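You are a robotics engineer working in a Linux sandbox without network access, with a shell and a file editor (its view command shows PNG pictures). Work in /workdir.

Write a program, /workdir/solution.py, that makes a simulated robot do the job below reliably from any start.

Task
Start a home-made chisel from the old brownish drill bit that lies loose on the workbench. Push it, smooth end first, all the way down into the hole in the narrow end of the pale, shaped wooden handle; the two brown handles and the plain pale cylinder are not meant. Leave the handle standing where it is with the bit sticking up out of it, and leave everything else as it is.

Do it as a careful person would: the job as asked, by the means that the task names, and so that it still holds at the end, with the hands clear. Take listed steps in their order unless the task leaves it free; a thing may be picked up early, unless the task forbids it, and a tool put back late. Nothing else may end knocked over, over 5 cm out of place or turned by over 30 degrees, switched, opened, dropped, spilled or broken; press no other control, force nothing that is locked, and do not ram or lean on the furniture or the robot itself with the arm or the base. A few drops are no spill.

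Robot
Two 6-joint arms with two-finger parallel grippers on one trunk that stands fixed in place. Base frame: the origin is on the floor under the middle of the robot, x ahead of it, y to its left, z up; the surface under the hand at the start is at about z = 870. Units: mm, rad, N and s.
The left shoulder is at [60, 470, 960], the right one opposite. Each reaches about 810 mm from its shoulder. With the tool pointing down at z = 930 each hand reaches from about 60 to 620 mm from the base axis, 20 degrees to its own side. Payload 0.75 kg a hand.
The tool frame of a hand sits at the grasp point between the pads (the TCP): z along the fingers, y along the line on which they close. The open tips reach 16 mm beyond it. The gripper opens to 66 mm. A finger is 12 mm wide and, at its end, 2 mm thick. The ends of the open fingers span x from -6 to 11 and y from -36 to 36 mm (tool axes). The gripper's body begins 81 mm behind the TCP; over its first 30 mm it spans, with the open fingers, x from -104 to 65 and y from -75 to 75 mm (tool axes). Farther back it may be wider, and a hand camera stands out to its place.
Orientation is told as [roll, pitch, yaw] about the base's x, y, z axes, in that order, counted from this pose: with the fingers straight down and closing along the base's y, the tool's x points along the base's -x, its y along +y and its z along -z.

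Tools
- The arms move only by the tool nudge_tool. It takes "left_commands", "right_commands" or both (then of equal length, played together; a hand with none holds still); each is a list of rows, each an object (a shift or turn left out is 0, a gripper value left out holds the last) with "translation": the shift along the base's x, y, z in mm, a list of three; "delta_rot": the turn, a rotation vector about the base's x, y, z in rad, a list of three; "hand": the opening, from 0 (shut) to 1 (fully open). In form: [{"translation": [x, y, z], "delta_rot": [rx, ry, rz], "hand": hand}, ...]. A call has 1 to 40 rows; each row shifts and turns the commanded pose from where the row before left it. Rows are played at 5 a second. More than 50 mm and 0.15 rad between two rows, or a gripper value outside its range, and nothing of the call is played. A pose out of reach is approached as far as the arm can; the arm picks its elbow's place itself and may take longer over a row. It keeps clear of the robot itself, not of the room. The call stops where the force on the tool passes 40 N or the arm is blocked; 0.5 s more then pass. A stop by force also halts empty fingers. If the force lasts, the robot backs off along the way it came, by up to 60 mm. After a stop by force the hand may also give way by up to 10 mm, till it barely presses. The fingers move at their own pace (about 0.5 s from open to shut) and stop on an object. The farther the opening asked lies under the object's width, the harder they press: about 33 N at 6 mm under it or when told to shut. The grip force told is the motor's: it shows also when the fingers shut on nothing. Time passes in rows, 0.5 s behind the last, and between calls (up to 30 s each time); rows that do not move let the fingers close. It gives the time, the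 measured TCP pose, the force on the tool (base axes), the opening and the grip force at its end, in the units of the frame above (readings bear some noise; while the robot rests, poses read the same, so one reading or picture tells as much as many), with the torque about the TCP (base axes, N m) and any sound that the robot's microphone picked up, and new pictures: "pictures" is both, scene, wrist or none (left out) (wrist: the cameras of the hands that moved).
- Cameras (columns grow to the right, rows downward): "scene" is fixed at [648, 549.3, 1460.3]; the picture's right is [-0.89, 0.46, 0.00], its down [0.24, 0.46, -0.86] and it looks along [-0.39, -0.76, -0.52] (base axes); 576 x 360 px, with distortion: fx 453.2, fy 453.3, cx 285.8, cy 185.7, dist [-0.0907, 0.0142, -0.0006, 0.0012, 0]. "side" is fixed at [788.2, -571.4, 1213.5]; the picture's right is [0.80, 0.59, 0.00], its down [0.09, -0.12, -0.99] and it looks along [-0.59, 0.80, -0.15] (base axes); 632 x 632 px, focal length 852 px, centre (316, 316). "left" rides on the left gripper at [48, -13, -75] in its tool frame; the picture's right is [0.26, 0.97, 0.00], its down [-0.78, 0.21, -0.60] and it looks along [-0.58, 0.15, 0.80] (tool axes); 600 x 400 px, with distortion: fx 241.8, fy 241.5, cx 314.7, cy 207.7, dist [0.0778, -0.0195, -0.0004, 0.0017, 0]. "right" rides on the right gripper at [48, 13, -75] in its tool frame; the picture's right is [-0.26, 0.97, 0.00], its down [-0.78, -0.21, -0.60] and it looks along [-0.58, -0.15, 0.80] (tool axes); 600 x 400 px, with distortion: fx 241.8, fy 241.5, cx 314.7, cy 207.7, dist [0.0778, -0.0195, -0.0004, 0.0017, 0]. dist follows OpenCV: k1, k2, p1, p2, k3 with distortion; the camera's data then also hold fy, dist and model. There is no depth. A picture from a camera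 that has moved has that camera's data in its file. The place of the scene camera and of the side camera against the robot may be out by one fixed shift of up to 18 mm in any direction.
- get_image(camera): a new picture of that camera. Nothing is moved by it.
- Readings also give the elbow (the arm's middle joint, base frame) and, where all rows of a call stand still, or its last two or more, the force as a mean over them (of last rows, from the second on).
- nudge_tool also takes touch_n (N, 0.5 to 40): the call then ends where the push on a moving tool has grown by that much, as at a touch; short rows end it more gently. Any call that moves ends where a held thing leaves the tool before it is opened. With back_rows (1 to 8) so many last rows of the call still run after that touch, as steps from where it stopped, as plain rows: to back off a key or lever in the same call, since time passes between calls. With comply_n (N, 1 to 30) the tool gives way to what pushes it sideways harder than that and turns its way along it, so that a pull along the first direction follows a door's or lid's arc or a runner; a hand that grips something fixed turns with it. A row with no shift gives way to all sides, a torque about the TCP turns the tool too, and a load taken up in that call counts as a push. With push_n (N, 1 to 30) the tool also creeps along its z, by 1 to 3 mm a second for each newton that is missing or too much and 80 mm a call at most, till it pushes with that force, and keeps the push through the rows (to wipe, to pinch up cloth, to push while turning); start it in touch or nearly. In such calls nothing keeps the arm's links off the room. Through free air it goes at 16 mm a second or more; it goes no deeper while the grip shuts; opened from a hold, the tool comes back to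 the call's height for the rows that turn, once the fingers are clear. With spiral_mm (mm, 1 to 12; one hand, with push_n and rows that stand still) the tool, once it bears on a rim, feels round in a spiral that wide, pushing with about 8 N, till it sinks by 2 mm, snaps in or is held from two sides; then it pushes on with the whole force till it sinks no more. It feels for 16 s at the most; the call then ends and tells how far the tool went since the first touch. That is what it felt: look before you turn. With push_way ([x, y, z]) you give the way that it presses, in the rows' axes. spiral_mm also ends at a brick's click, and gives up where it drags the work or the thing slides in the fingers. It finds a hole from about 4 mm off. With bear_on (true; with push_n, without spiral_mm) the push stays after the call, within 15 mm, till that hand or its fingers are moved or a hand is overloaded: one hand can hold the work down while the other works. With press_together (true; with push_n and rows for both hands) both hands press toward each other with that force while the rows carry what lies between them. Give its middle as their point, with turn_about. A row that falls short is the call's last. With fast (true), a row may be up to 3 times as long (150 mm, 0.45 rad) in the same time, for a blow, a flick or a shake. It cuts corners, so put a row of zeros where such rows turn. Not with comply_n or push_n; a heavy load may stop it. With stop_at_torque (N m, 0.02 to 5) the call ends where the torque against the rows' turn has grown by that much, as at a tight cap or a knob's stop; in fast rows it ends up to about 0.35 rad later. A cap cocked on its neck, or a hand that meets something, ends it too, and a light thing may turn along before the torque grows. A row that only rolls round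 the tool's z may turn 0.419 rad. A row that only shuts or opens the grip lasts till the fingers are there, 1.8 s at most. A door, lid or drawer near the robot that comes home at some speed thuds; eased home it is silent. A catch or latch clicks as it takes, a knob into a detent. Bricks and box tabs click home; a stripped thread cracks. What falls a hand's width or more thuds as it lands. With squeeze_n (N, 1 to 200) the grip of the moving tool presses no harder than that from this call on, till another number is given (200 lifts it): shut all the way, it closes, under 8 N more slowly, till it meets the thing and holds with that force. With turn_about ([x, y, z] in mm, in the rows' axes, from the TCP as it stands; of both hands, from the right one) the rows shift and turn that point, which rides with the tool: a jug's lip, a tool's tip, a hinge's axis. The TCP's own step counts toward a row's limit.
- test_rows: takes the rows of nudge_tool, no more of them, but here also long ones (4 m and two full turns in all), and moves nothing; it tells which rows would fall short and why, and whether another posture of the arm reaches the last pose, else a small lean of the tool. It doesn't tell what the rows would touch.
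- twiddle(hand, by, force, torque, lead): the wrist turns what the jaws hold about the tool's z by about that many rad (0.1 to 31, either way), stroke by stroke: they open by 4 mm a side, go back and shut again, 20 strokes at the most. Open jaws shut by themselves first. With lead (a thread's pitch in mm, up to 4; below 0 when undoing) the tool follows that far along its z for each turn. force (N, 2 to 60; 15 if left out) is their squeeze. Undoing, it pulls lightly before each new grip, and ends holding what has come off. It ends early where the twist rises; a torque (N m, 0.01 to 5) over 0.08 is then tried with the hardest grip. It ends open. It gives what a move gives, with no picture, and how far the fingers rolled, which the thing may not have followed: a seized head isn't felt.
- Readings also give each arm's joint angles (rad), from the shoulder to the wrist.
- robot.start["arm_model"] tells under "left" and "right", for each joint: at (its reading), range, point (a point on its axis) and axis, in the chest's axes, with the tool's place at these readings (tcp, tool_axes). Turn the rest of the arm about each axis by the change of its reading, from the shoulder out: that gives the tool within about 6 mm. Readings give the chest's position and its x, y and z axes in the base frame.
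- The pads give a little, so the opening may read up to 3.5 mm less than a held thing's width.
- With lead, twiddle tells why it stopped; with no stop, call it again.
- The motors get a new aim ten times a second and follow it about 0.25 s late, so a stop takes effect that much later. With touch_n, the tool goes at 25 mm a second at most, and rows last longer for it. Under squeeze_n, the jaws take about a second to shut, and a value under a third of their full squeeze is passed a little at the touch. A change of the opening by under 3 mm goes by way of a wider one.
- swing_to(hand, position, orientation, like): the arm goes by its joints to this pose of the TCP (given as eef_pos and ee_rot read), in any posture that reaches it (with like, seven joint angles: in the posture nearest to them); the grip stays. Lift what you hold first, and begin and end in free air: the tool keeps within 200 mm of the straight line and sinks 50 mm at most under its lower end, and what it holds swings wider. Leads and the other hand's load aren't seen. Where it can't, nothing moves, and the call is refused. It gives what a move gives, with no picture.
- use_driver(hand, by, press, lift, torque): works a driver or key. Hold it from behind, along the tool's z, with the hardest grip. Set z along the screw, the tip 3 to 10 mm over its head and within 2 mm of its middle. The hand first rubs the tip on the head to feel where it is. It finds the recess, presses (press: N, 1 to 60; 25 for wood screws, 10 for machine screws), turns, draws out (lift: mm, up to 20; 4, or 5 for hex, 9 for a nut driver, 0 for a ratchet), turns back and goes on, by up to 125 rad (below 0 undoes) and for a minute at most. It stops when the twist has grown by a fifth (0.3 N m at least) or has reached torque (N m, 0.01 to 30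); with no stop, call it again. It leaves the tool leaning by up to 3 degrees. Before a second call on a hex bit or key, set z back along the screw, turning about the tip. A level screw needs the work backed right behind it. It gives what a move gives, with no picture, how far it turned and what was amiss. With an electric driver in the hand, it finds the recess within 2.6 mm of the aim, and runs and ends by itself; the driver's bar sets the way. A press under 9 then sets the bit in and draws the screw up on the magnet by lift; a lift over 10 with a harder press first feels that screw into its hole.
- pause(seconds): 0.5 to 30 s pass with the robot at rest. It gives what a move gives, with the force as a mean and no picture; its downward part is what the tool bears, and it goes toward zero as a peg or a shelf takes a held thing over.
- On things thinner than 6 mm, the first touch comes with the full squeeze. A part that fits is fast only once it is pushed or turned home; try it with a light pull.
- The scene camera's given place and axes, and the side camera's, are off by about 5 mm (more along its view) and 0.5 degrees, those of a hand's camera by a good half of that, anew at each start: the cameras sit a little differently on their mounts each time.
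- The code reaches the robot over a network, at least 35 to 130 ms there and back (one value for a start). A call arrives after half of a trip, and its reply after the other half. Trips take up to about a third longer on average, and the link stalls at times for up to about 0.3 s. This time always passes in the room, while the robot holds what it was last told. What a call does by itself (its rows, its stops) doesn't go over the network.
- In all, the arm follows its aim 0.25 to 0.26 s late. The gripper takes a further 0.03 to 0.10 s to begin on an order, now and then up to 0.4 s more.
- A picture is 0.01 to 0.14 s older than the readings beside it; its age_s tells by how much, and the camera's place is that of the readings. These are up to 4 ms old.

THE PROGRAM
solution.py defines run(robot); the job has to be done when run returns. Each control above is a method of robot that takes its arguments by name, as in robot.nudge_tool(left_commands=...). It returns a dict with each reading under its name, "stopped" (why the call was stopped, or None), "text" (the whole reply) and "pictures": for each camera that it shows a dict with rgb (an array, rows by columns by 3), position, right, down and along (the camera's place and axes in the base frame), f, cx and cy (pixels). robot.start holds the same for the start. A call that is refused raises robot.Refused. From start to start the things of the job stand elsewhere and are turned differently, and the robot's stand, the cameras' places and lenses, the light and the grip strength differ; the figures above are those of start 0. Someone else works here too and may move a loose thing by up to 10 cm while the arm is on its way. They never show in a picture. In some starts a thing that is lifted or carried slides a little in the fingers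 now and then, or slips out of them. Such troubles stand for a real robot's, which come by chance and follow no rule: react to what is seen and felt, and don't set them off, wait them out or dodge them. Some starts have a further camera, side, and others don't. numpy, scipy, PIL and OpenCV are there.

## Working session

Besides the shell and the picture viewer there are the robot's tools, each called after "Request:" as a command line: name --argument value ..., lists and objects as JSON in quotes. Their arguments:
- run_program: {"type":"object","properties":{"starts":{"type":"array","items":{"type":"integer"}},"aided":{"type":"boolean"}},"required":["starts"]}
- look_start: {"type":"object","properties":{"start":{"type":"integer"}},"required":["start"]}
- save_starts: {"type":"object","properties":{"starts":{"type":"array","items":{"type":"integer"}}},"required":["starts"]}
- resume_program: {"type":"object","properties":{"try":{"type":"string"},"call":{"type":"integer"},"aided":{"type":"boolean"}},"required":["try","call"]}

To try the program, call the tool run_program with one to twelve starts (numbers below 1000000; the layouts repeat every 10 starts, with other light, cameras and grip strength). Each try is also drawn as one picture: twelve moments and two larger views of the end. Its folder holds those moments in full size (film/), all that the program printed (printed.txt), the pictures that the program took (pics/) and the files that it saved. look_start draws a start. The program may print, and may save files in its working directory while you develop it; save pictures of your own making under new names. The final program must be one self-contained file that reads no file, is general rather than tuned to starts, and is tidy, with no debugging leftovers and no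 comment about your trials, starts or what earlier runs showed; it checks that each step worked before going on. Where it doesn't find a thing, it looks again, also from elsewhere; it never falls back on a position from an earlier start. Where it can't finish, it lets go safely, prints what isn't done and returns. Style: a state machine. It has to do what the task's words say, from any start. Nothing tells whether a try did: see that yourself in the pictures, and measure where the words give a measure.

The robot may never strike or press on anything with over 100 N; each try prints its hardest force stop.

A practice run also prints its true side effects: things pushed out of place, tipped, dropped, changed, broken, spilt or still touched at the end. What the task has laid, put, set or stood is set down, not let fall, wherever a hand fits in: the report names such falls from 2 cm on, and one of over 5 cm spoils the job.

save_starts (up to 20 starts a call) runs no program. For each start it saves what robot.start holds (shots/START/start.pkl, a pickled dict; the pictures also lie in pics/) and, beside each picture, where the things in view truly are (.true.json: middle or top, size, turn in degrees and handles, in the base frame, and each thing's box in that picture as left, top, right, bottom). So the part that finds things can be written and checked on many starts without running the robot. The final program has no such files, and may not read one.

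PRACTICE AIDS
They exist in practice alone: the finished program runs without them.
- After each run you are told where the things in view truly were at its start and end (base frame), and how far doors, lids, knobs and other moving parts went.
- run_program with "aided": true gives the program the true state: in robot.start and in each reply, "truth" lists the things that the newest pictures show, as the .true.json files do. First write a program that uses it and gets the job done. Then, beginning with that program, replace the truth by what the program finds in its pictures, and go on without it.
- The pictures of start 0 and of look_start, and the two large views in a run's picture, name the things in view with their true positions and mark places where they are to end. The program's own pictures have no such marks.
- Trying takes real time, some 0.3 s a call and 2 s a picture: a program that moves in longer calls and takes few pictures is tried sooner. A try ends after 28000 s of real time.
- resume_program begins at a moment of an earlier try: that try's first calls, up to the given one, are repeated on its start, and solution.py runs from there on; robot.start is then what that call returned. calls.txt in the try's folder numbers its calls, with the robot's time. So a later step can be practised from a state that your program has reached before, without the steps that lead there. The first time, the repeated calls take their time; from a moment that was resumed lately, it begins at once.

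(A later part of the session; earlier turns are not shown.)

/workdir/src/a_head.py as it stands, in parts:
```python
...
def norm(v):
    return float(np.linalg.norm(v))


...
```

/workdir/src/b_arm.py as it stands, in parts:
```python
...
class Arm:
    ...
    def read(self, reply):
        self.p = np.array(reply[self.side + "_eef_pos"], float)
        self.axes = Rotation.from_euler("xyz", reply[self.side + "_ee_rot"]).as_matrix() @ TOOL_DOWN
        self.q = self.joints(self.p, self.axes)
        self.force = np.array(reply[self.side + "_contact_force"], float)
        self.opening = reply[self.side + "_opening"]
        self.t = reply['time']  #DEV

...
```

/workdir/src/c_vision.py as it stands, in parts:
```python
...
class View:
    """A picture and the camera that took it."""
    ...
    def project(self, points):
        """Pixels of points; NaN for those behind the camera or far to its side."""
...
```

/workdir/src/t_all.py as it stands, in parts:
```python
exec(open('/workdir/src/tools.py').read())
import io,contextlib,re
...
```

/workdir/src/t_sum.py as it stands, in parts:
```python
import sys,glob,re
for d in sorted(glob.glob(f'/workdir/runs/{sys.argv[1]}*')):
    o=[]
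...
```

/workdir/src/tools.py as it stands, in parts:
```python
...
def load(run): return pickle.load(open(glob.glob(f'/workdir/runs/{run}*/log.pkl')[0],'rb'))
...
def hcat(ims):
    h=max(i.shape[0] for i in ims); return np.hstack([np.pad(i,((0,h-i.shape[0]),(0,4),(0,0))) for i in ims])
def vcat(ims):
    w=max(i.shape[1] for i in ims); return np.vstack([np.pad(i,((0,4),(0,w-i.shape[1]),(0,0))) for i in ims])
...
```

Request:
run_program --starts '[100,101,102,103,104,105,106,107,108,109]' --aided false

```text
start 100: the program ran to its end; ended at 189 s after 143 calls; force stops 0; side effects: none; picture: runs/024_start100/film.png
truly, at the start (base frame, mm): old drill bit middle [371.0, 70.0, 874.0], turned -27.0 degrees; ash chisel handle bore top [555.0, -50.0, 970.0], turned -90.0 degrees; walnut chisel handle middle [560.0, 30.0, 940.0], turned -90.0 degrees; cherry chisel handle middle [560.0, -130.0, 940.0], turned -90.0 degrees; brass ferrule middle [545.0, 120.0, 877.0], turned -90.0 degrees; copper ferrule middle [540.0, 170.0, 877.0], turned -90.0 degrees; ash chisel handle middle [555.0, -50.0, 940.0], turned -90.0 degrees; thick drill bit middle [565.0, 288.0, 939.0], turned 124.0 degrees; right eye shield middle [670.0, 115.0, 1099.0], turned to -0.0 degrees (shut 0.0, open 70.0); boring jig thumbscrew middle [581.0, -310.0, 1004.0], turned to 0.0 degrees (shut 0.0, open 900.0); medium drill bit middle [565.0, 330.0, 936.0], turned 93.0 degrees
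truly, at the end (base frame, mm): old drill bit middle [554.0, -50.0, 1025.0], turned -21.0 degrees; ash chisel handle bore top [555.0, -50.0, 970.0], turned -90.0 degrees; boring jig thumbscrew middle [581.0, -310.0, 1004.0], turned to 0.0 degrees (shut 0.0, open 900.0); cherry chisel handle middle [560.0, -130.0, 940.0], turned -90.0 degrees; boring jig shoe middle [637.0, -310.0, 1004.0], slid to 0.0 (shut 0.0, open 5.0); walnut chisel handle middle [560.0, 30.0, 940.0], turned -90.0 degrees; ash chisel handle middle [555.0, -50.0, 940.0], turned -90.0 degrees; drill press chuck middle [660.0, -310.0, 1293.0], turned to 0.0 degrees (shut 0.0, open 360.0); right eye shield middle [670.0, 115.0, 1099.0], turned to -0.0 degrees (shut 0.0, open 70.0); brass ferrule middle [545.0, 120.0, 877.0], turned -90.0 degrees; spare handle blank middle [670.0, -50.0, 940.0], turned -90.0 degrees; copper ferrule middle [540.0, 170.0, 877.0], turned -90.0 degrees; foam wax pad middle [680.0, -135.0, 883.0]; lid middle [810.0, -145.0, 1080.0], turned -90.0 degrees; drill press feed lever middle [710.0, -218.0, 1410.0], turned to -0.0 degrees (shut 0.0, open 130.0); thick drill bit middle [565.0, 288.0, 939.0], turned 124.0 degrees
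truly, parts that move: right eye shield turns from 0 (shut) to 70 (open) degrees: -0 at the start, -0 to -0 on the way, -0 at the end; boring jig thumbscrew turns from 0 (shut) to 900 (open) degrees: 0 at the start, 0 to 0 on the way, 0 at the end; boring jig shoe slides from 0 (shut) to 5 (open) mm: 0 at the start, 0 to 0 on the way, 0 at the end; drill press chuck turns from 0 (shut) to 360 (open) degrees: 0 at the start, 0 to 0 on the way, 0 at the end; grinder switch turns from -15 (shut) to 15 (open) degrees: -15 at the start, -15 to -15 on the way, -15 at the end; grinding wheels turns from 0 (shut) to 360 (open) degrees: 0 at the start, 0 to 0 on the way, 0 at the end; drill press feed lever turns from 0 (shut) to 130 (open) degrees: -0 at the start, -0 to -0 on the way, -0 at the end
Done: the bit is seated in the pale handle.

start 101: the program ran to its end; ended at 368 s after 203 calls; force stops 0; side effects: none; picture: runs/024_start101/film.png
truly, at the start (base frame, mm): old drill bit middle [465.0, 138.0, 874.0], turned 65.0 degrees; ash chisel handle bore top [555.0, -50.0, 970.0], turned -90.0 degrees; cherry chisel handle middle [560.0, -130.0, 940.0], turned -90.0 degrees; ash chisel handle middle [555.0, -50.0, 940.0], turned -90.0 degrees; walnut chisel handle middle [560.0, 30.0, 940.0], turned -90.0 degrees; boring jig thumbscrew middle [581.0, -310.0, 1004.0], turned to 0.0 degrees (shut 0.0, open 900.0); copper ferrule middle [540.0, 170.0, 877.0], turned -90.0 degrees; brass ferrule middle [545.0, 120.0, 877.0], turned -90.0 degrees; thick drill bit middle [565.0, 288.0, 939.0], turned 124.0 degrees; right eye shield middle [671.0, 115.0, 1099.0], turned to -0.0 degrees (shut 0.0, open 70.0); medium drill bit middle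 [565.0, 330.0, 936.0], turned 93.0 degrees; boring jig shoe middle [636.0, -310.0, 1004.0], slid to 0.0 (shut 0.0, open 5.0)
truly, at the end (base frame, mm): old drill bit middle [555.0, -51.0, 1025.0], turned -26.0 degrees; ash chisel handle bore top [555.0, -50.0, 970.0], turned -90.0 degrees; boring jig thumbscrew middle [581.0, -310.0, 1004.0], turned to 0.0 degrees (shut 0.0, open 900.0); cherry chisel handle middle [560.0, -130.0, 940.0], turned -90.0 degrees; walnut chisel handle middle [560.0, 30.0, 940.0], turned -90.0 degrees; ash chisel handle middle [555.0, -50.0, 940.0], turned -90.0 degrees; boring jig shoe middle [636.0, -310.0, 1004.0], slid to 0.0 (shut 0.0, open 5.0); drill press chuck middle [660.0, -310.0, 1293.0], turned to 0.0 degrees (shut 0.0, open 360.0); right eye shield middle [671.0, 115.0, 1099.0], turned to -0.0 degrees (shut 0.0, open 70.0); brass ferrule middle [545.0, 120.0, 877.0], turned -90.0 degrees; spare handle blank middle [670.0, -50.0, 940.0], turned -90.0 degrees; copper ferrule middle [540.0, 170.0, 877.0], turned -90.0 degrees; drill press switch middle [606.0, -310.0, 1418.0], turned to -15.0 degrees (shut -15.0, open 15.0); foam wax pad middle [680.0, -135.0, 883.0]; lid middle [810.0, -145.0, 1080.0], turned -90.0 degrees; drill press quill middle [660.0, -310.0, 1398.0], slid to -0.0 (shut 0.0, open 86.0)
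truly, parts that move: boring jig thumbscrew turns from 0 (shut) to 900 (open) degrees: 0 at the start, 0 to 0 on the way, 0 at the end; right eye shield turns from 0 (shut) to 70 (open) degrees: -0 at the start, -0 to -0 on the way, -0 at the end; boring jig shoe slides from 0 (shut) to 5 (open) mm: 0 at the start, 0 to 0 on the way, 0 at the end; left eye shield turns from 0 (shut) to 70 (open) degrees: -0 at the start, -0 to -0 on the way, -0 at the end; drill press chuck turns from 0 (shut) to 360 (open) degrees: 0 at the start, 0 to 0 on the way, 0 at the end; drill press switch turns from -15 (shut) to 15 (open) degrees: -15 at the start, -15 to -15 on the way, -15 at the end; drill press quill slides from 0 (shut) to 86 (open) mm: -0 at the start, -0 to -0 on the way, -0 at the end; grinder switch turns from -15 (shut) to 15 (open) degrees: -15 at the start, -15 to -15 on the way, -15 at the end
Done: the bit is seated in the pale handle.

start 102: the program ran to its end; ended at 262 s after 197 calls; force stops 0; side effects: none; picture: runs/024_start102/film.png
truly, at the start (base frame, mm): old drill bit middle [312.0, -44.0, 874.0], turned -20.0 degrees; ash chisel handle bore top [505.0, -50.0, 970.0], turned -90.0 degrees; boring jig thumbscrew middle [531.0, -310.0, 1004.0], turned to 0.0 degrees (shut 0.0, open 900.0); cherry chisel handle middle [510.0, -130.0, 940.0], turned -90.0 degrees; walnut chisel handle middle [510.0, 30.0, 940.0], turned -90.0 degrees; ash chisel handle middle [505.0, -50.0, 940.0], turned -90.0 degrees; boring jig shoe middle [586.0, -310.0, 1004.0], slid to 0.0 (shut 0.0, open 5.0); right eye shield middle [620.0, 115.0, 1099.0], turned to -0.0 degrees (shut 0.0, open 70.0); brass ferrule middle [495.0,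 120.0, 877.0], turned -90.0 degrees; copper ferrule middle [490.0, 170.0, 877.0], turned -90.0 degrees; drill press chuck middle [610.0, -310.0, 1293.0], turned to 0.0 degrees (shut 0.0, open 360.0); thick drill bit middle [515.0, 288.0, 939.0], turned 124.0 degrees; medium drill bit middle [515.0, 330.0, 936.0], turned 93.0 degrees; drill press quill middle [610.0, -310.0, 1398.0], slid to -0.0 (shut 0.0, open 86.0); spare handle blank middle [620.0, -50.0, 940.0], turned -90.0 degrees; drill bit block middle [515.0, 330.0, 888.0], turned -90.0 degrees
truly, at the end (base frame, mm): old drill bit middle [506.0, -51.0, 1025.0], turned 102.0 degrees; ash chisel handle bore top [505.0, -50.0, 970.0], turned -90.0 degrees; right eye shield middle [620.0, 115.0, 1099.0], turned to -0.0 degrees (shut 0.0, open 70.0); cherry chisel handle middle [510.0, -130.0, 940.0], turned -90.0 degrees; walnut chisel handle middle [510.0, 30.0, 940.0], turned -90.0 degrees; ash chisel handle middle [505.0, -50.0, 940.0], turned -90.0 degrees; brass ferrule middle [495.0, 120.0, 877.0], turned -90.0 degrees; boring jig thumbscrew middle [531.0, -310.0, 1004.0], turned to 0.0 degrees (shut 0.0, open 900.0); copper ferrule middle [490.0, 170.0, 877.0], turned -90.0 degrees; spare handle blank middle [620.0, -50.0, 940.0], turned -90.0 degrees; thick drill bit middle [515.0, 288.0, 939.0], turned 124.0 degrees; boring jig shoe middle [586.0, -310.0, 1004.0], slid to 0.0 (shut 0.0, open 5.0); medium drill bit middle [515.0, 330.0, 936.0], turned 93.0 degrees; foam wax pad middle [630.0, -135.0, 883.0]; drill press chuck middle [610.0, -310.0, 1293.0], turned to 0.0 degrees (shut 0.0, open 360.0); grinder switch middle [626.0, 250.0, 908.0], turned to -15.0 degrees (shut -15.0, open 15.0)
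truly, parts that move: boring jig thumbscrew turns from 0 (shut) to 900 (open) degrees: 0 at the start, 0 to 0 on the way, 0 at the end; boring jig shoe slides from 0 (shut) to 5 (open) mm: 0 at the start, 0 to 0 on the way, 0 at the end; right eye shield turns from 0 (shut) to 70 (open) degrees: -0 at the start, -0 to -0 on the way, -0 at the end; drill press chuck turns from 0 (shut) to 360 (open) degrees: 0 at the start, 0 to 0 on the way, 0 at the end; drill press quill slides from 0 (shut) to 86 (open) mm: -0 at the start, -0 to -0 on the way, -0 at the end; left eye shield turns from 0 (shut) to 70 (open) degrees: -0 at the start, -0 to -0 on the way, -0 at the end; grinder switch turns from -15 (shut) to 15 (open) degrees: -15 at the start, -15 to -15 on the way, -15 at the end
Done: the bit is seated in the pale handle.

start 103: the program ran to its end; ended at 182 s after 138 calls; force stops 0; side effects: none; picture: runs/024_start103/film.png
truly, at the start (base frame, mm): old drill bit middle [371.0, 87.0, 874.0], turned 47.0 degrees; ash chisel handle bore top [555.0, -50.0, 970.0], turned -90.0 degrees; cherry chisel handle middle [560.0, -130.0, 940.0], turned -90.0 degrees; walnut chisel handle middle [560.0, 30.0, 940.0], turned -90.0 degrees; ash chisel handle middle [555.0, -50.0, 940.0], turned -90.0 degrees; copper ferrule middle [540.0, 170.0, 877.0], turned -90.0 degrees; brass ferrule middle [545.0, 120.0, 877.0], turned -90.0 degrees; boring jig thumbscrew middle [581.0, -310.0, 1004.0], turned to 0.0 degrees (shut 0.0, open 900.0); thick drill bit middle [565.0, 288.0, 939.0], turned 124.0 degrees; right eye shield middle [670.0, 115.0, 1099.0], turned to -0.0 degrees (shut 0.0, open 70.0); medium drill bit middle [565.0,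 330.0, 936.0], turned 93.0 degrees
truly, at the end (base frame, mm): old drill bit middle [554.0, -50.0, 1025.0], turned 68.0 degrees; ash chisel handle bore top [555.0, -50.0, 970.0], turned -90.0 degrees; boring jig thumbscrew middle [581.0, -310.0, 1004.0], turned to 0.0 degrees (shut 0.0, open 900.0); cherry chisel handle middle [560.0, -130.0, 940.0], turned -90.0 degrees; boring jig shoe middle [637.0, -310.0, 1004.0], slid to 0.0 (shut 0.0, open 5.0); walnut chisel handle middle [560.0, 30.0, 940.0], turned -90.0 degrees; ash chisel handle middle [555.0, -50.0, 940.0], turned -90.0 degrees; drill press chuck middle [660.0, -310.0, 1293.0], turned to 0.0 degrees (shut 0.0, open 360.0); right eye shield middle [670.0, 115.0, 1099.0], turned to -0.0 degrees (shut 0.0, open 70.0); brass ferrule middle [545.0, 120.0, 877.0], turned -90.0 degrees; spare handle blank middle [670.0, -50.0, 940.0], turned -90.0 degrees; copper ferrule middle [540.0, 170.0, 877.0], turned -90.0 degrees; lid middle [810.0, -145.0, 1080.0], turned -90.0 degrees; foam wax pad middle [680.0, -135.0, 883.0]; drill press feed lever middle [710.0, -218.0, 1410.0], turned to -0.0 degrees (shut 0.0, open 130.0); thick drill bit middle [565.0, 288.0, 939.0], turned 124.0 degrees
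truly, parts that move: boring jig thumbscrew turns from 0 (shut) to 900 (open) degrees: 0 at the start, 0 to 0 on the way, 0 at the end; right eye shield turns from 0 (shut) to 70 (open) degrees: -0 at the start, -0 to -0 on the way, -0 at the end; boring jig shoe slides from 0 (shut) to 5 (open) mm: 0 at the start, 0 to 0 on the way, 0 at the end; drill press chuck turns from 0 (shut) to 360 (open) degrees: 0 at the start, 0 to 0 on the way, 0 at the end; grinder switch turns from -15 (shut) to 15 (open) degrees: -15 at the start, -15 to -15 on the way, -15 at the end; grinding wheels turns from 0 (shut) to 360 (open) degrees: 0 at the start, 0 to 0 on the way, 0 at the end; drill press feed lever turns from 0 (shut) to 130 (open) degrees: -0 at the start, -0 to -0 on the way, -0 at the end
Done: the bit is seated in the pale handle.

start 104: the program ran to its end; ended at 304 s after 214 calls; force stops 0; side effects: none; picture: runs/024_start104/film.png
truly, at the start (base frame, mm): old drill bit middle [359.0, 91.0, 874.0], turned 118.0 degrees; ash chisel handle bore top [555.0, 0.0, 970.0], turned -90.0 degrees; walnut chisel handle middle [560.0, 80.0, 940.0], turned -90.0 degrees; copper ferrule middle [540.0, 220.0, 877.0], turned -90.0 degrees; brass ferrule middle [545.0, 170.0, 877.0], turned -90.0 degrees; right eye shield middle [670.0, 165.0, 1099.0], turned to -0.0 degrees (shut 0.0, open 70.0); thick drill bit middle [565.0, 338.0, 939.0], turned 124.0 degrees; sanding block middle [560.0, -460.0, 885.0], turned 0.0 degrees; boring jig thumbscrew middle [581.0, -260.0, 1004.0], turned to 0.0 degrees (shut 0.0, open 900.0); ash chisel handle middle [555.0, 0.0, 940.0], turned -90.0 degrees; medium drill bit middle [565.0, 380.0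, 936.0], turned 93.0 degrees; thin drill bit middle [565.0, 422.0, 927.0], turned -84.0 degrees; drill bit block middle [565.0, 380.0, 888.0], turned -90.0 degrees; cherry chisel handle middle [560.0, -80.0, 940.0], turned -90.0 degrees; boring jig shoe middle [637.0, -260.0, 1004.0], slid to 0.0 (shut 0.0, open 5.0); drill press chuck middle [660.0, -260.0, 1293.0], turned to 0.0 degrees (shut 0.0, open 360.0)
truly, at the end (base frame, mm): old drill bit middle [556.0, 1.0, 1025.0], turned 43.0 degrees; ash chisel handle bore top [555.0, 0.0, 970.0], turned -89.0 degrees; boring jig thumbscrew middle [581.0, -260.0, 1004.0], turned to 0.0 degrees (shut 0.0, open 900.0); cherry chisel handle middle [560.0, -80.0, 940.0], turned -90.0 degrees; boring jig shoe middle [637.0, -260.0, 1004.0], slid to 0.0 (shut 0.0, open 5.0); ash chisel handle middle [555.0, 0.0, 940.0], turned -89.0 degrees; walnut chisel handle middle [560.0, 80.0, 940.0], turned -90.0 degrees; drill press chuck middle [660.0, -260.0, 1293.0], turned to 0.0 degrees (shut 0.0, open 360.0); right eye shield middle [670.0, 165.0, 1099.0], turned to -0.0 degrees (shut 0.0, open 70.0); spare handle blank middle [670.0, 0.0, 940.0], turned -90.0 degrees; brass ferrule middle [545.0, 170.0, 877.0], turned -90.0 degrees; foam wax pad middle [680.0, -85.0, 883.0]; drill press switch middle [606.0, -260.0, 1418.0], turned to -15.0 degrees (shut -15.0, open 15.0); copper ferrule middle [540.0, 220.0, 877.0], turned -90.0 degrees; drill press quill middle [660.0, -260.0, 1398.0], slid to -0.0 (shut 0.0, open 86.0); lid middle [810.0, -95.0, 1080.0], turned -90.0 degrees
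truly, parts that move: right eye shield turns from 0 (shut) to 70 (open) degrees: -0 at the start, -0 to -0 on the way, -0 at the end; boring jig thumbscrew turns from 0 (shut) to 900 (open) degrees: 0 at the start, 0 to 0 on the way, 0 at the end; boring jig shoe slides from 0 (shut) to 5 (open) mm: 0 at the start, 0 to 0 on the way, 0 at the end; drill press chuck turns from 0 (shut) to 360 (open) degrees: 0 at the start, 0 to 0 on the way, 0 at the end; grinder switch turns from -15 (shut) to 15 (open) degrees: -15 at the start, -15 to -15 on the way, -15 at the end; left eye shield turns from 0 (shut) to 70 (open) degrees: -0 at the start, -0 to -0 on the way, -0 at the end; drill press switch turns from -15 (shut) to 15 (open) degrees: -15 at the start, -15 to -15 on the way, -15 at the end; grinding wheels turns from 0 (shut) to 360 (open) degrees: 0 at the start, 0 to 0 on the way, 0 at the end
Done: the bit is seated in the pale handle.

start 105: the program ran to its end; ended at 302 s after 210 calls; force stops 0; side effects: none; picture: runs/024_start105/film.png
truly, at the start (base frame, mm): old drill bit middle [392.0, 68.0, 874.0], turned 78.0 degrees; ash chisel handle bore top [555.0, -50.0, 970.0], turned -90.0 degrees; cherry chisel handle middle [560.0, -130.0, 940.0], turned -90.0 degrees; ash chisel handle middle [555.0, -50.0, 940.0], turned -90.0 degrees; walnut chisel handle middle [560.0, 30.0, 940.0], turned -90.0 degrees; copper ferrule middle [540.0, 170.0, 877.0], turned -90.0 degrees; brass ferrule middle [545.0, 120.0, 877.0], turned -90.0 degrees; boring jig thumbscrew middle [581.0, -310.0, 1004.0], turned to 0.0 degrees (shut 0.0, open 900.0); thick drill bit middle [565.0, 288.0, 939.0], turned 124.0 degrees; right eye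 shield middle [671.0, 115.0, 1099.0], turned to -0.0 degrees (shut 0.0, open 70.0); medium drill bit middle [565.0, 330.0, 936.0], turned 93.0 degrees; boring jig shoe middle [636.0, -310.0, 1004.0], slid to 0.0 (shut 0.0, open 5.0); thin drill bit middle [565.0, 372.0, 927.0], turned -84.0 degrees; drill bit block middle [565.0, 330.0, 888.0], turned -90.0 degrees
truly, at the end (base frame, mm): old drill bit middle [554.0, -52.0, 1025.0], turned -35.0 degrees; ash chisel handle bore top [555.0, -50.0, 970.0], turned -91.0 degrees; cherry chisel handle middle [560.0, -130.0, 940.0], turned -90.0 degrees; boring jig thumbscrew middle [581.0, -310.0, 1004.0], turned to 0.0 degrees (shut 0.0, open 900.0); boring jig shoe middle [636.0, -310.0, 1004.0], slid to 0.0 (shut 0.0, open 5.0); ash chisel handle middle [555.0, -50.0, 940.0], turned -91.0 degrees; walnut chisel handle middle [560.0, 30.0, 940.0], turned -90.0 degrees; right eye shield middle [671.0, 115.0, 1099.0], turned to -0.0 degrees (shut 0.0, open 70.0); drill press chuck middle [660.0, -310.0, 1293.0], turned to 0.0 degrees (shut 0.0, open 360.0); spare handle blank middle [670.0, -50.0, 940.0], turned -90.0 degrees; brass ferrule middle [545.0, 120.0, 877.0], turned -90.0 degrees; foam wax pad middle [680.0, -135.0, 883.0]; copper ferrule middle [540.0, 170.0, 877.0], turned -90.0 degrees; lid middle [810.0, -145.0, 1080.0], turned -90.0 degrees; thick drill bit middle [565.0, 288.0, 939.0], turned 124.0 degrees; water bottle middle [810.0, -145.0, 976.0], turned -90.0 degrees
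truly, parts that move: boring jig thumbscrew turns from 0 (shut) to 900 (open) degrees: 0 at the start, 0 to 0 on the way, 0 at the end; right eye shield turns from 0 (shut) to 70 (open) degrees: -0 at the start, -0 to -0 on the way, -0 at the end; boring jig shoe slides from 0 (shut) to 5 (open) mm: 0 at the start, 0 to 0 on the way, 0 at the end; drill press chuck turns from 0 (shut) to 360 (open) degrees: 0 at the start, 0 to 0 on the way, 0 at the end; grinder switch turns from -15 (shut) to 15 (open) degrees: -15 at the start, -15 to -15 on the way, -15 at the end; grinding wheels turns from 0 (shut) to 360 (open) degrees: 0 at the start, 0 to 0 on the way, 0 at the end; left eye shield turns from 0 (shut) to 70 (open) degrees: -0 at the start, -0 to -0 on the way, -0 at the end; drill press feed lever turns from 0 (shut) to 130 (open) degrees: -0 at the start, -0 to -0 on the way, -0 at the end
pick: the bit has left the fingers
withdraw: stopped in row 1 (left hand): the held thing left the tool; the commanded pose is now the measured one
Done: the bit is seated in the pale handle.

start 106: the program ran to its end; ended at 166 s after 129 calls; force stops 0; side effects: none; picture: runs/024_start106/film.png
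truly, at the start (base frame, mm): old drill bit middle [501.0, -57.0, 874.0], turned 102.0 degrees; ash chisel handle bore top [605.0, -50.0, 970.0], turned -90.0 degrees; cherry chisel handle middle [610.0, -130.0, 940.0], turned -90.0 degrees; boring jig thumbscrew middle [631.0, -310.0, 1004.0], turned to 0.0 degrees (shut 0.0, open 900.0); ash chisel handle middle [605.0, -50.0, 940.0], turned -90.0 degrees; walnut chisel handle middle [610.0, 30.0, 940.0], turned -90.0 degrees; brass ferrule middle [595.0, 120.0, 877.0], turned -90.0 degrees; copper ferrule middle [590.0, 170.0, 877.0], turned -90.0 degrees; boring jig shoe middle [686.0, -310.0, 1004.0], slid to 0.0 (shut 0.0, open 5.0); thick drill bit middle [615.0, 288.0, 939.0], turned 124.0 degrees; right eye shield middle [721.0, 115.0, 1099.0], turned to -0.0 degrees (shut 0.0, open 70.0); drill press chuck middle [710.0, -310.0, 1293.0], turned to 0.0 degrees (shut 0.0, open 360.0)
truly, at the end (base frame, mm): old drill bit middle [604.0, -50.0, 1025.0], turned 59.0 degrees; ash chisel handle bore top [605.0, -50.0, 970.0], turned -90.0 degrees; right eye shield middle [721.0, 115.0, 1099.0], turned to -0.0 degrees (shut 0.0, open 70.0); cherry chisel handle middle [610.0, -130.0, 940.0], turned -90.0 degrees; walnut chisel handle middle [610.0, 30.0, 940.0], turned -90.0 degrees; ash chisel handle middle [605.0, -50.0, 940.0], turned -90.0 degrees; brass ferrule middle [595.0, 120.0, 877.0], turned -90.0 degrees; copper ferrule middle [590.0, 170.0, 877.0], turned -90.0 degrees; boring jig thumbscrew middle [631.0, -310.0, 1004.0], turned to 0.0 degrees (shut 0.0, open 900.0); thick drill bit middle [615.0, 288.0, 939.0], turned 124.0 degrees; spare handle blank middle [720.0, -50.0, 940.0], turned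 -90.0 degrees; medium drill bit middle [615.0, 330.0, 936.0], turned 93.0 degrees; boring jig shoe middle [686.0, -310.0, 1004.0], slid to 0.0 (shut 0.0, open 5.0); grinder switch middle [726.0, 250.0, 908.0], turned to -15.0 degrees (shut -15.0, open 15.0); left eye shield middle [721.0, 385.0, 1099.0], turned to -0.0 degrees (shut 0.0, open 70.0); grinding wheels middle [810.0, 250.0, 1020.0], turned to 0.0 degrees (shut 0.0, open 360.0)
truly, parts that move: boring jig thumbscrew turns from 0 (shut) to 900 (open) degrees: 0 at the start, 0 to 0 on the way, 0 at the end; boring jig shoe slides from 0 (shut) to 5 (open) mm: 0 at the start, 0 to 0 on the way, 0 at the end; right eye shield turns from 0 (shut) to 70 (open) degrees: -0 at the start, -0 to -0 on the way, -0 at the end; drill press chuck turns from 0 (shut) to 360 (open) degrees: 0 at the start, 0 to 0 on the way, 0 at the end; left eye shield turns from 0 (shut) to 70 (open) degrees: -0 at the start, -0 to -0 on the way, -0 at the end; grinder switch turns from -15 (shut) to 15 (open) degrees: -15 at the start, -15 to -15 on the way, -15 at the end; grinding wheels turns from 0 (shut) to 360 (open) degrees: 0 at the start, 0 to 0 on the way, 0 at the end
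Done: the bit is seated in the pale handle.

start 107: the program ran to its end; ended at 170 s after 133 calls; force stops 0; side effects: none; picture: runs/024_start107/film.png
truly, at the start (base frame, mm): old drill bit middle [360.0, 6.0, 874.0], turned 24.0 degrees; ash chisel handle bore top [605.0, -50.0, 970.0], turned -90.0 degrees; cherry chisel handle middle [610.0, -130.0, 940.0], turned -90.0 degrees; boring jig thumbscrew middle [631.0, -310.0, 1004.0], turned to 0.0 degrees (shut 0.0, open 900.0); ash chisel handle middle [605.0, -50.0, 940.0], turned -90.0 degrees; walnut chisel handle middle [610.0, 30.0, 940.0], turned -90.0 degrees; brass ferrule middle [595.0, 120.0, 877.0], turned -90.0 degrees; copper ferrule middle [590.0, 170.0, 877.0], turned -90.0 degrees; boring jig shoe middle [686.0, -310.0, 1004.0], slid to 0.0 (shut 0.0, open 5.0); thick drill bit middle [615.0, 288.0, 939.0], turned 124.0 degrees; drill press chuck middle [710.0, -310.0, 1293.0], turned to 0.0 degrees (shut 0.0, open 360.0)
truly, at the end (base frame, mm): old drill bit middle [604.0, -49.0, 1025.0], turned 71.0 degrees; ash chisel handle bore top [605.0, -50.0, 970.0], turned -90.0 degrees; right eye shield middle [721.0, 115.0, 1099.0], turned to -0.0 degrees (shut 0.0, open 70.0); cherry chisel handle middle [610.0, -130.0, 940.0], turned -90.0 degrees; ash chisel handle middle [605.0, -50.0, 940.0], turned -90.0 degrees; walnut chisel handle middle [610.0, 30.0, 940.0], turned -90.0 degrees; brass ferrule middle [595.0, 120.0, 877.0], turned -90.0 degrees; boring jig thumbscrew middle [631.0, -310.0, 1004.0], turned to 0.0 degrees (shut 0.0, open 900.0); copper ferrule middle [590.0, 170.0, 877.0], turned -90.0 degrees; thick drill bit middle [615.0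, 288.0, 939.0], turned 124.0 degrees; spare handle blank middle [720.0, -50.0, 940.0], turned -90.0 degrees; medium drill bit middle [615.0, 330.0, 936.0], turned 93.0 degrees; boring jig shoe middle [686.0, -310.0, 1004.0], slid to 0.0 (shut 0.0, open 5.0); left eye shield middle [721.0, 385.0, 1099.0], turned to -0.0 degrees (shut 0.0, open 70.0); grinding wheels middle [810.0, 250.0, 1020.0], turned to 0.0 degrees (shut 0.0, open 360.0); grinder switch middle [726.0, 250.0, 908.0], turned to -15.0 degrees (shut -15.0, open 15.0)
truly, parts that move: boring jig thumbscrew turns from 0 (shut) to 900 (open) degrees: 0 at the start, 0 to 0 on the way, 0 at the end; boring jig shoe slides from 0 (shut) to 5 (open) mm: 0 at the start, 0 to 0 on the way, 0 at the end; drill press chuck turns from 0 (shut) to 360 (open) degrees: 0 at the start, 0 to 0 on the way, 0 at the end; left eye shield turns from 0 (shut) to 70 (open) degrees: -0 at the start, -0 to -0 on the way, -0 at the end; right eye shield turns from 0 (shut) to 70 (open) degrees: -0 at the start, -0 to -0 on the way, -0 at the end; grinder switch turns from -15 (shut) to 15 (open) degrees: -15 at the start, -15 to -15 on the way, -15 at the end; grinding wheels turns from 0 (shut) to 360 (open) degrees: 0 at the start, 0 to 0 on the way, 0 at the end
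Done: the bit is seated in the pale handle.

start 108: the program ran to its end; ended at 514 s after 368 calls; force stops 0; side effects: none; picture: runs/024_start108/film.png
truly, at the start (base frame, mm): old drill bit middle [351.0, 157.0, 874.0], turned 179.0 degrees; ash chisel handle bore top [555.0, -50.0, 970.0], turned -90.0 degrees; thick drill bit middle [565.0, 288.0, 939.0], turned 124.0 degrees; cherry chisel handle middle [560.0, -130.0, 940.0], turned -90.0 degrees; ash chisel handle middle [555.0, -50.0, 940.0], turned -90.0 degrees; copper ferrule middle [540.0, 170.0, 877.0], turned -90.0 degrees; medium drill bit middle [565.0, 330.0, 936.0], turned 93.0 degrees; brass ferrule middle [545.0, 120.0, 877.0], turned -90.0 degrees; walnut chisel handle middle [560.0, 30.0, 940.0], turned -90.0 degrees; right eye shield middle [670.0, 115.0, 1099.0], turned to -0.0 degrees (shut 0.0, open 70.0); thin drill bit middle [565.0, 372.0, 927.0], turned -84.0 degrees; drill bit block middle [565.0, 330.0, 888.0], turned -90.0 degrees; boring jig thumbscrew middle [581.0, -310.0, 1004.0], turned to 0.0 degrees (shut 0.0, open 900.0); left eye shield middle [670.0, 385.0, 1099.0], turned to -0.0 degrees (shut 0.0, open 70.0); spare handle blank middle [670.0, -50.0, 940.0], turned -90.0 degrees
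truly, at the end (base frame, mm): old drill bit middle [554.0, -50.0, 1025.0], turned 5.0 degrees; ash chisel handle bore top [555.0, -50.0, 970.0], turned -90.0 degrees; cherry chisel handle middle [560.0, -130.0, 940.0], turned -90.0 degrees; boring jig thumbscrew middle [581.0, -310.0, 1004.0], turned to 0.0 degrees (shut 0.0, open 900.0); walnut chisel handle middle [560.0, 30.0, 940.0], turned -90.0 degrees; ash chisel handle middle [555.0, -50.0, 940.0], turned -90.0 degrees; boring jig shoe middle [637.0, -310.0, 1004.0], slid to 0.0 (shut 0.0, open 5.0); right eye shield middle [670.0, 115.0, 1099.0], turned to -0.0 degrees (shut 0.0, open 70.0); brass ferrule middle [545.0, 120.0, 877.0], turned -90.0 degrees; drill press chuck middle [660.0, -310.0, 1293.0], turned to 0.0 degrees (shut 0.0, open 360.0); copper ferrule middle [540.0, 170.0, 877.0], turned -90.0 degrees; spare handle blank middle [670.0, -50.0, 940.0], turned -90.0 degrees; foam wax pad middle [680.0, -135.0, 883.0]; thick drill bit middle [565.0, 288.0, 939.0], turned 124.0 degrees; drill press switch middle [606.0, -310.0, 1418.0], turned to -15.0 degrees (shut -15.0, open 15.0); lid middle [810.0, -145.0, 1080.0], turned -90.0 degrees
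truly, parts that move: right eye shield turns from 0 (shut) to 70 (open) degrees: -0 at the start, -0 to -0 on the way, -0 at the end; boring jig thumbscrew turns from 0 (shut) to 900 (open) degrees: 0 at the start, 0 to 0 on the way, 0 at the end; left eye shield turns from 0 (shut) to 70 (open) degrees: -0 at the start, -0 to -0 on the way, -0 at the end; boring jig shoe slides from 0 (shut) to 5 (open) mm: 0 at the start, 0 to 0 on the way, 0 at the end; drill press chuck turns from 0 (shut) to 360 (open) degrees: 0 at the start, 0 to 0 on the way, 0 at the end; drill press switch turns from -15 (shut) to 15 (open) degrees: -15 at the start, -15 to -15 on the way, -15 at the end; grinder switch turns from -15 (shut) to 15 (open) degrees: -15 at the start, -15 to -15 on the way, -15 at the end; drill press quill slides from 0 (shut) to 86 (open) mm: -0 at the start, -0 to -0 on the way, -0 at the end
pick: the bit has left the fingers
withdraw: stopped in row 1 (left hand): the held thing left the tool; the commanded pose is now the measured one
pick: the bit has left the fingers
Done: the bit is seated in the pale handle.

start 109: the program ran to its end; ended at 184 s after 124 calls; force stops 0; side effects: none; picture: runs/024_start109/film.png
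truly, at the start (base frame, mm): old drill bit middle [471.0, 142.0, 874.0], turned 141.0 degrees; ash chisel handle bore top [555.0, 0.0, 970.0], turned -90.0 degrees; walnut chisel handle middle [560.0, 80.0, 940.0], turned -90.0 degrees; copper ferrule middle [540.0, 220.0, 877.0], turned -90.0 degrees; thick drill bit middle [565.0, 338.0, 939.0], turned 124.0 degrees; brass ferrule middle [545.0, 170.0, 877.0], turned -90.0 degrees; right eye shield middle [670.0, 165.0, 1099.0], turned to -0.0 degrees (shut 0.0, open 70.0); sanding block middle [560.0, -460.0, 885.0], turned 0.0 degrees; boring jig thumbscrew middle [581.0, -260.0, 1004.0], turned to 0.0 degrees (shut 0.0, open 900.0); medium drill bit middle [565.0, 380.0, 936.0], turned 93.0 degrees; ash chisel handle middle [555.0, 0.0, 940.0], turned -90.0 degrees; thin drill bit middle [565.0, 422.0, 927.0], turned -84.0 degrees; drill bit block middle [565.0, 380.0, 888.0], turned -90.0 degrees; boring jig shoe middle [637.0, -260.0, 1004.0], slid to 0.0 (shut 0.0, open 5.0); cherry chisel handle middle [560.0, -80.0, 940.0], turned -90.0 degrees; drill press chuck middle [660.0, -260.0, 1293.0], turned to 0.0 degrees (shut 0.0, open 360.0)
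truly, at the end (base frame, mm): old drill bit middle [555.0, -1.0, 1025.0], turned 99.0 degrees; ash chisel handle bore top [555.0, 0.0, 970.0], turned -90.0 degrees; boring jig thumbscrew middle [581.0, -260.0, 1004.0], turned to 0.0 degrees (shut 0.0, open 900.0); cherry chisel handle middle [560.0, -80.0, 940.0], turned -90.0 degrees; boring jig shoe middle [637.0, -260.0, 1004.0], slid to 0.0 (shut 0.0, open 5.0); ash chisel handle middle [555.0, 0.0, 940.0], turned -90.0 degrees; walnut chisel handle middle [560.0, 80.0, 940.0], turned -90.0 degrees; drill press chuck middle [660.0, -260.0, 1293.0], turned to 0.0 degrees (shut 0.0, open 360.0); right eye shield middle [670.0, 165.0, 1099.0], turned to -0.0 degrees (shut 0.0, open 70.0); spare handle blank middle [670.0, 0.0, 940.0], turned -90.0 degrees; brass ferrule middle [545.0, 170.0, 877.0], turned -90.0 degrees; foam wax pad middle [680.0, -85.0, 883.0]; lid middle [810.0, -95.0, 1080.0], turned -90.0 degrees; drill press switch middle [606.0, -260.0, 1418.0], turned to -15.0 degrees (shut -15.0, open 15.0); drill press quill middle [660.0, -260.0, 1398.0], slid to -0.0 (shut 0.0, open 86.0); copper ferrule middle [540.0, 220.0, 877.0], turned -90.0 degrees
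truly, parts that move: right eye shield turns from 0 (shut) to 70 (open) degrees: -0 at the start, -0 to -0 on the way, -0 at the end; boring jig thumbscrew turns from 0 (shut) to 900 (open) degrees: 0 at the start, 0 to 0 on the way, 0 at the end; boring jig shoe slides from 0 (shut) to 5 (open) mm: 0 at the start, 0 to 0 on the way, 0 at the end; drill press chuck turns from 0 (shut) to 360 (open) degrees: 0 at the start, 0 to 0 on the way, 0 at the end; drill press switch turns from -15 (shut) to 15 (open) degrees: -15 at the start, -15 to -15 on the way, -15 at the end; grinder switch turns from -15 (shut) to 15 (open) degrees: -15 at the start, -15 to -15 on the way, -15 at the end; grinding wheels turns from 0 (shut) to 360 (open) degrees: 0 at the start, 0 to 0 on the way, 0 at the end; drill press quill slides from 0 (shut) to 86 (open) mm: -0 at the start, -0 to -0 on the way, -0 at the end
Done: the bit is seated in the pale handle.
```

```bash
cd /workdir; ls runs/024_start100 runs/024_start100/film; ls runs/024_start100/pics | tail -4; cat > src/t_end.py <<'EOF'
exec(open('/workdir/src/tools.py').read())
import json,re
DEBUG=False
ims=[]
for d in sorted(glob.glob(f'/workdir/runs/{sys.argv[1]}*')):
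    f=sorted(glob.glob(d+'/pics/*_left.png')+glob.glob(d+'/pics/*_right.png'),key=lambda f:int(re.search(r'/(\d+)_[a-z]+.png',f)[1]))[-1]
    im=cv2.imread(f); j=json.load(open(f[:-4]+'.json'))
    s=int(d.split('start')[-1])%10
    a={2:(505,-50),4:(555,0),9:(555,0),6:(605,-50),7:(605,-50)}.get(s,(555,-50))
    j['rgb']=im[...,::-1].copy(); v=View(j)
    lo,hi=v.project(np.array([*a,950.])),v.project(np.array([*a,1090.]))
    c=(lo+hi)/2; ang=math.degrees(math.atan2(*(hi-lo)[::-1]))+90; k=380/norm(hi-lo)
    M=cv2.getRotationMatrix2D(tuple(c),ang,k); M[:,2]+=np.array([140,260])-c
    o=cv2.warpAffine(im,M,(280,520),flags=cv2.INTER_CUBIC); o=(255*(o/255.)**0.7).astype(np.uint8)
    cv2.putText(o,d.split('start')[-1],(5,25),0,0.8,(0,255,255),2); ims.append(o)
cv2.imwrite('/workdir/view/end.png',vcat([hcat(ims[i:i+5]) for i in range(0,len(ims),5)]))
EOF
python3 src/t_end.py 024
```

```text
runs/024_start100:
calls.txt
film
film.png
pics
printed.txt
solution.py

runs/024_start100/film:
00_0s.png
01_18s.png
02_35s.png
03_47s.png
04_69s.png
05_84s.png
06_101s.png
07_113s.png
08_134s.png
09_149s.png
10_176s.png
11_189s.png
133_right.json
133_right.png
165_right.json
165_right.png
```

View /workdir/view/end.png

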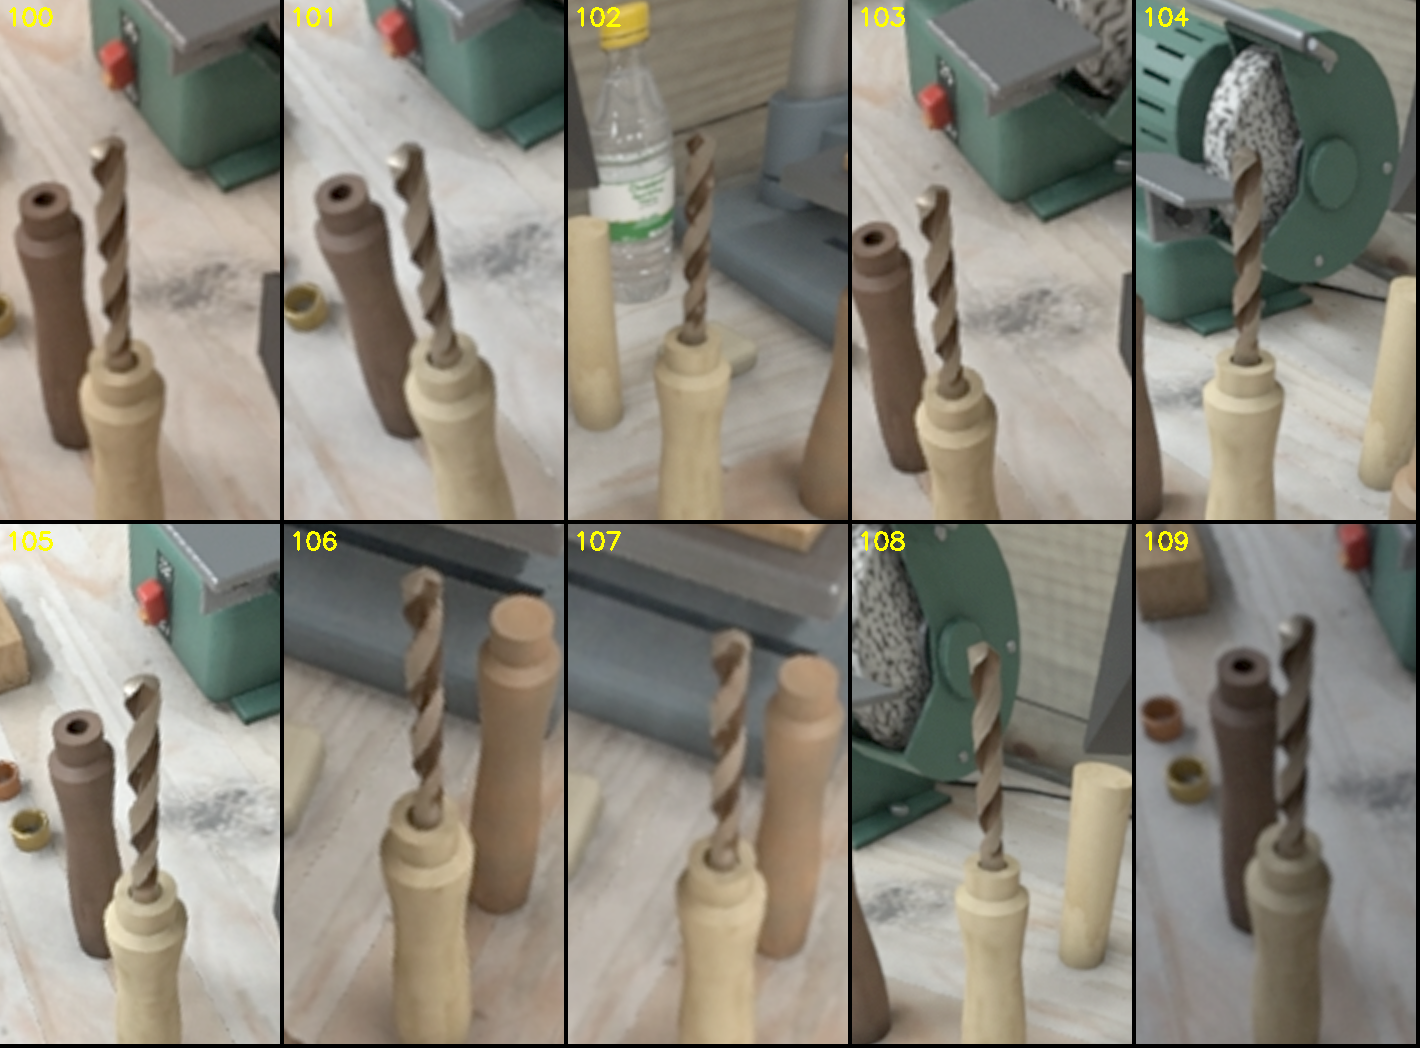

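```bash
cd /workdir; sed -n 1,6p runs/024_start101/calls.txt | cut -c1-220; for s in 100 101 102 103 104 105 106 107 108 109; do echo -n "$s: "; ls runs/024_start$s/pics | grep png | sed 's/.png//; s/_left/L/; s/_right/R/; s/_scene/S/; s/_side/D/' | tr '\n' ' '; echo; done
```

```text
1 0.8 s swing_to
2 1.6 s swing_to
3 16.3 s nudge_tool
4 20.3 s nudge_tool
5 20.4 s get_image
6 22.7 s get_image
100: 000L 000R 000S 000D 006L 007S 009L 012L 045R 052R 057R 080R 085R 105R 114R 133R 165R 
101: 000L 000R 000S 000D 006R 007S 014S 015D 018R 019S 026S 027D 030R 031S 038S 039D 042R 043S 050S 051D 054R 055S 061S 062D 065R 066S 072S 073D 076R 077S 083S 084D 087L 088S 090L 092L 122R 131R 136R 157R 166R 181R 188R 204R 231R 
102: 000L 000R 000S 000D 006R 007S 009R 012R 014R 015S 017R 018S 020R 023R 025R 026S 028R 029S 031R 034R 075L 085L 090L 093L 100L 106L 125L 130L 145L 150L 162L 171L 191L 222L 
103: 000L 000R 000S 000D 006L 007S 010L 012L 045R 051R 056R 081R 091R 107R 116R 133R 160R 
104: 000L 000R 000S 000D 006L 009L 013R 016R 020L 023L 024S 027L 029L 069R 078R 083R 100R 105R 122R 131R 158R 163R 173R 177R 191R 200R 213R 244R 
105: 000L 000R 000S 000D 006L 007S 009L 012L 043S 044D 047L 049L 053R 056R 061L 062S 064L 067L 099R 107R 112R 125R 130R 143R 152R 170R 176R 184R 189R 209R 239R 
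106: 000L 000R 000S 000D 007R 008S 010R 013R 054L 062L 068L 080L 086L 092L 097L 115L 149L 
107: 000L 000R 000S 000D 006R 007S 009R 012R 048L 056L 062L 076L 082L 096L 106L 122L 152L 
108: 000L 000R 000S 000D 007L 008S 010L 013L 015L 016S 018L 019S 021L 024L 059S 060D 063L 064S 067L 069L 099S 100D 103L 104S 110S 111D 114L 115S 121S 122D 125L 126S 128L 130L 132L 133S 135L 136S 142S 143D 146L 147S 149L 151L 175R 184R 188R 202R 209R 227R 235R 251R 257R 272R 277R 291R 300R 332R 339R 353R 360R 375R 402R 
109: 000L 000R 000S 000D 007L 008S 012L 013S 015L 018L 060R 068R 073R 082R 088R 095R 100R 116R 144R 
```

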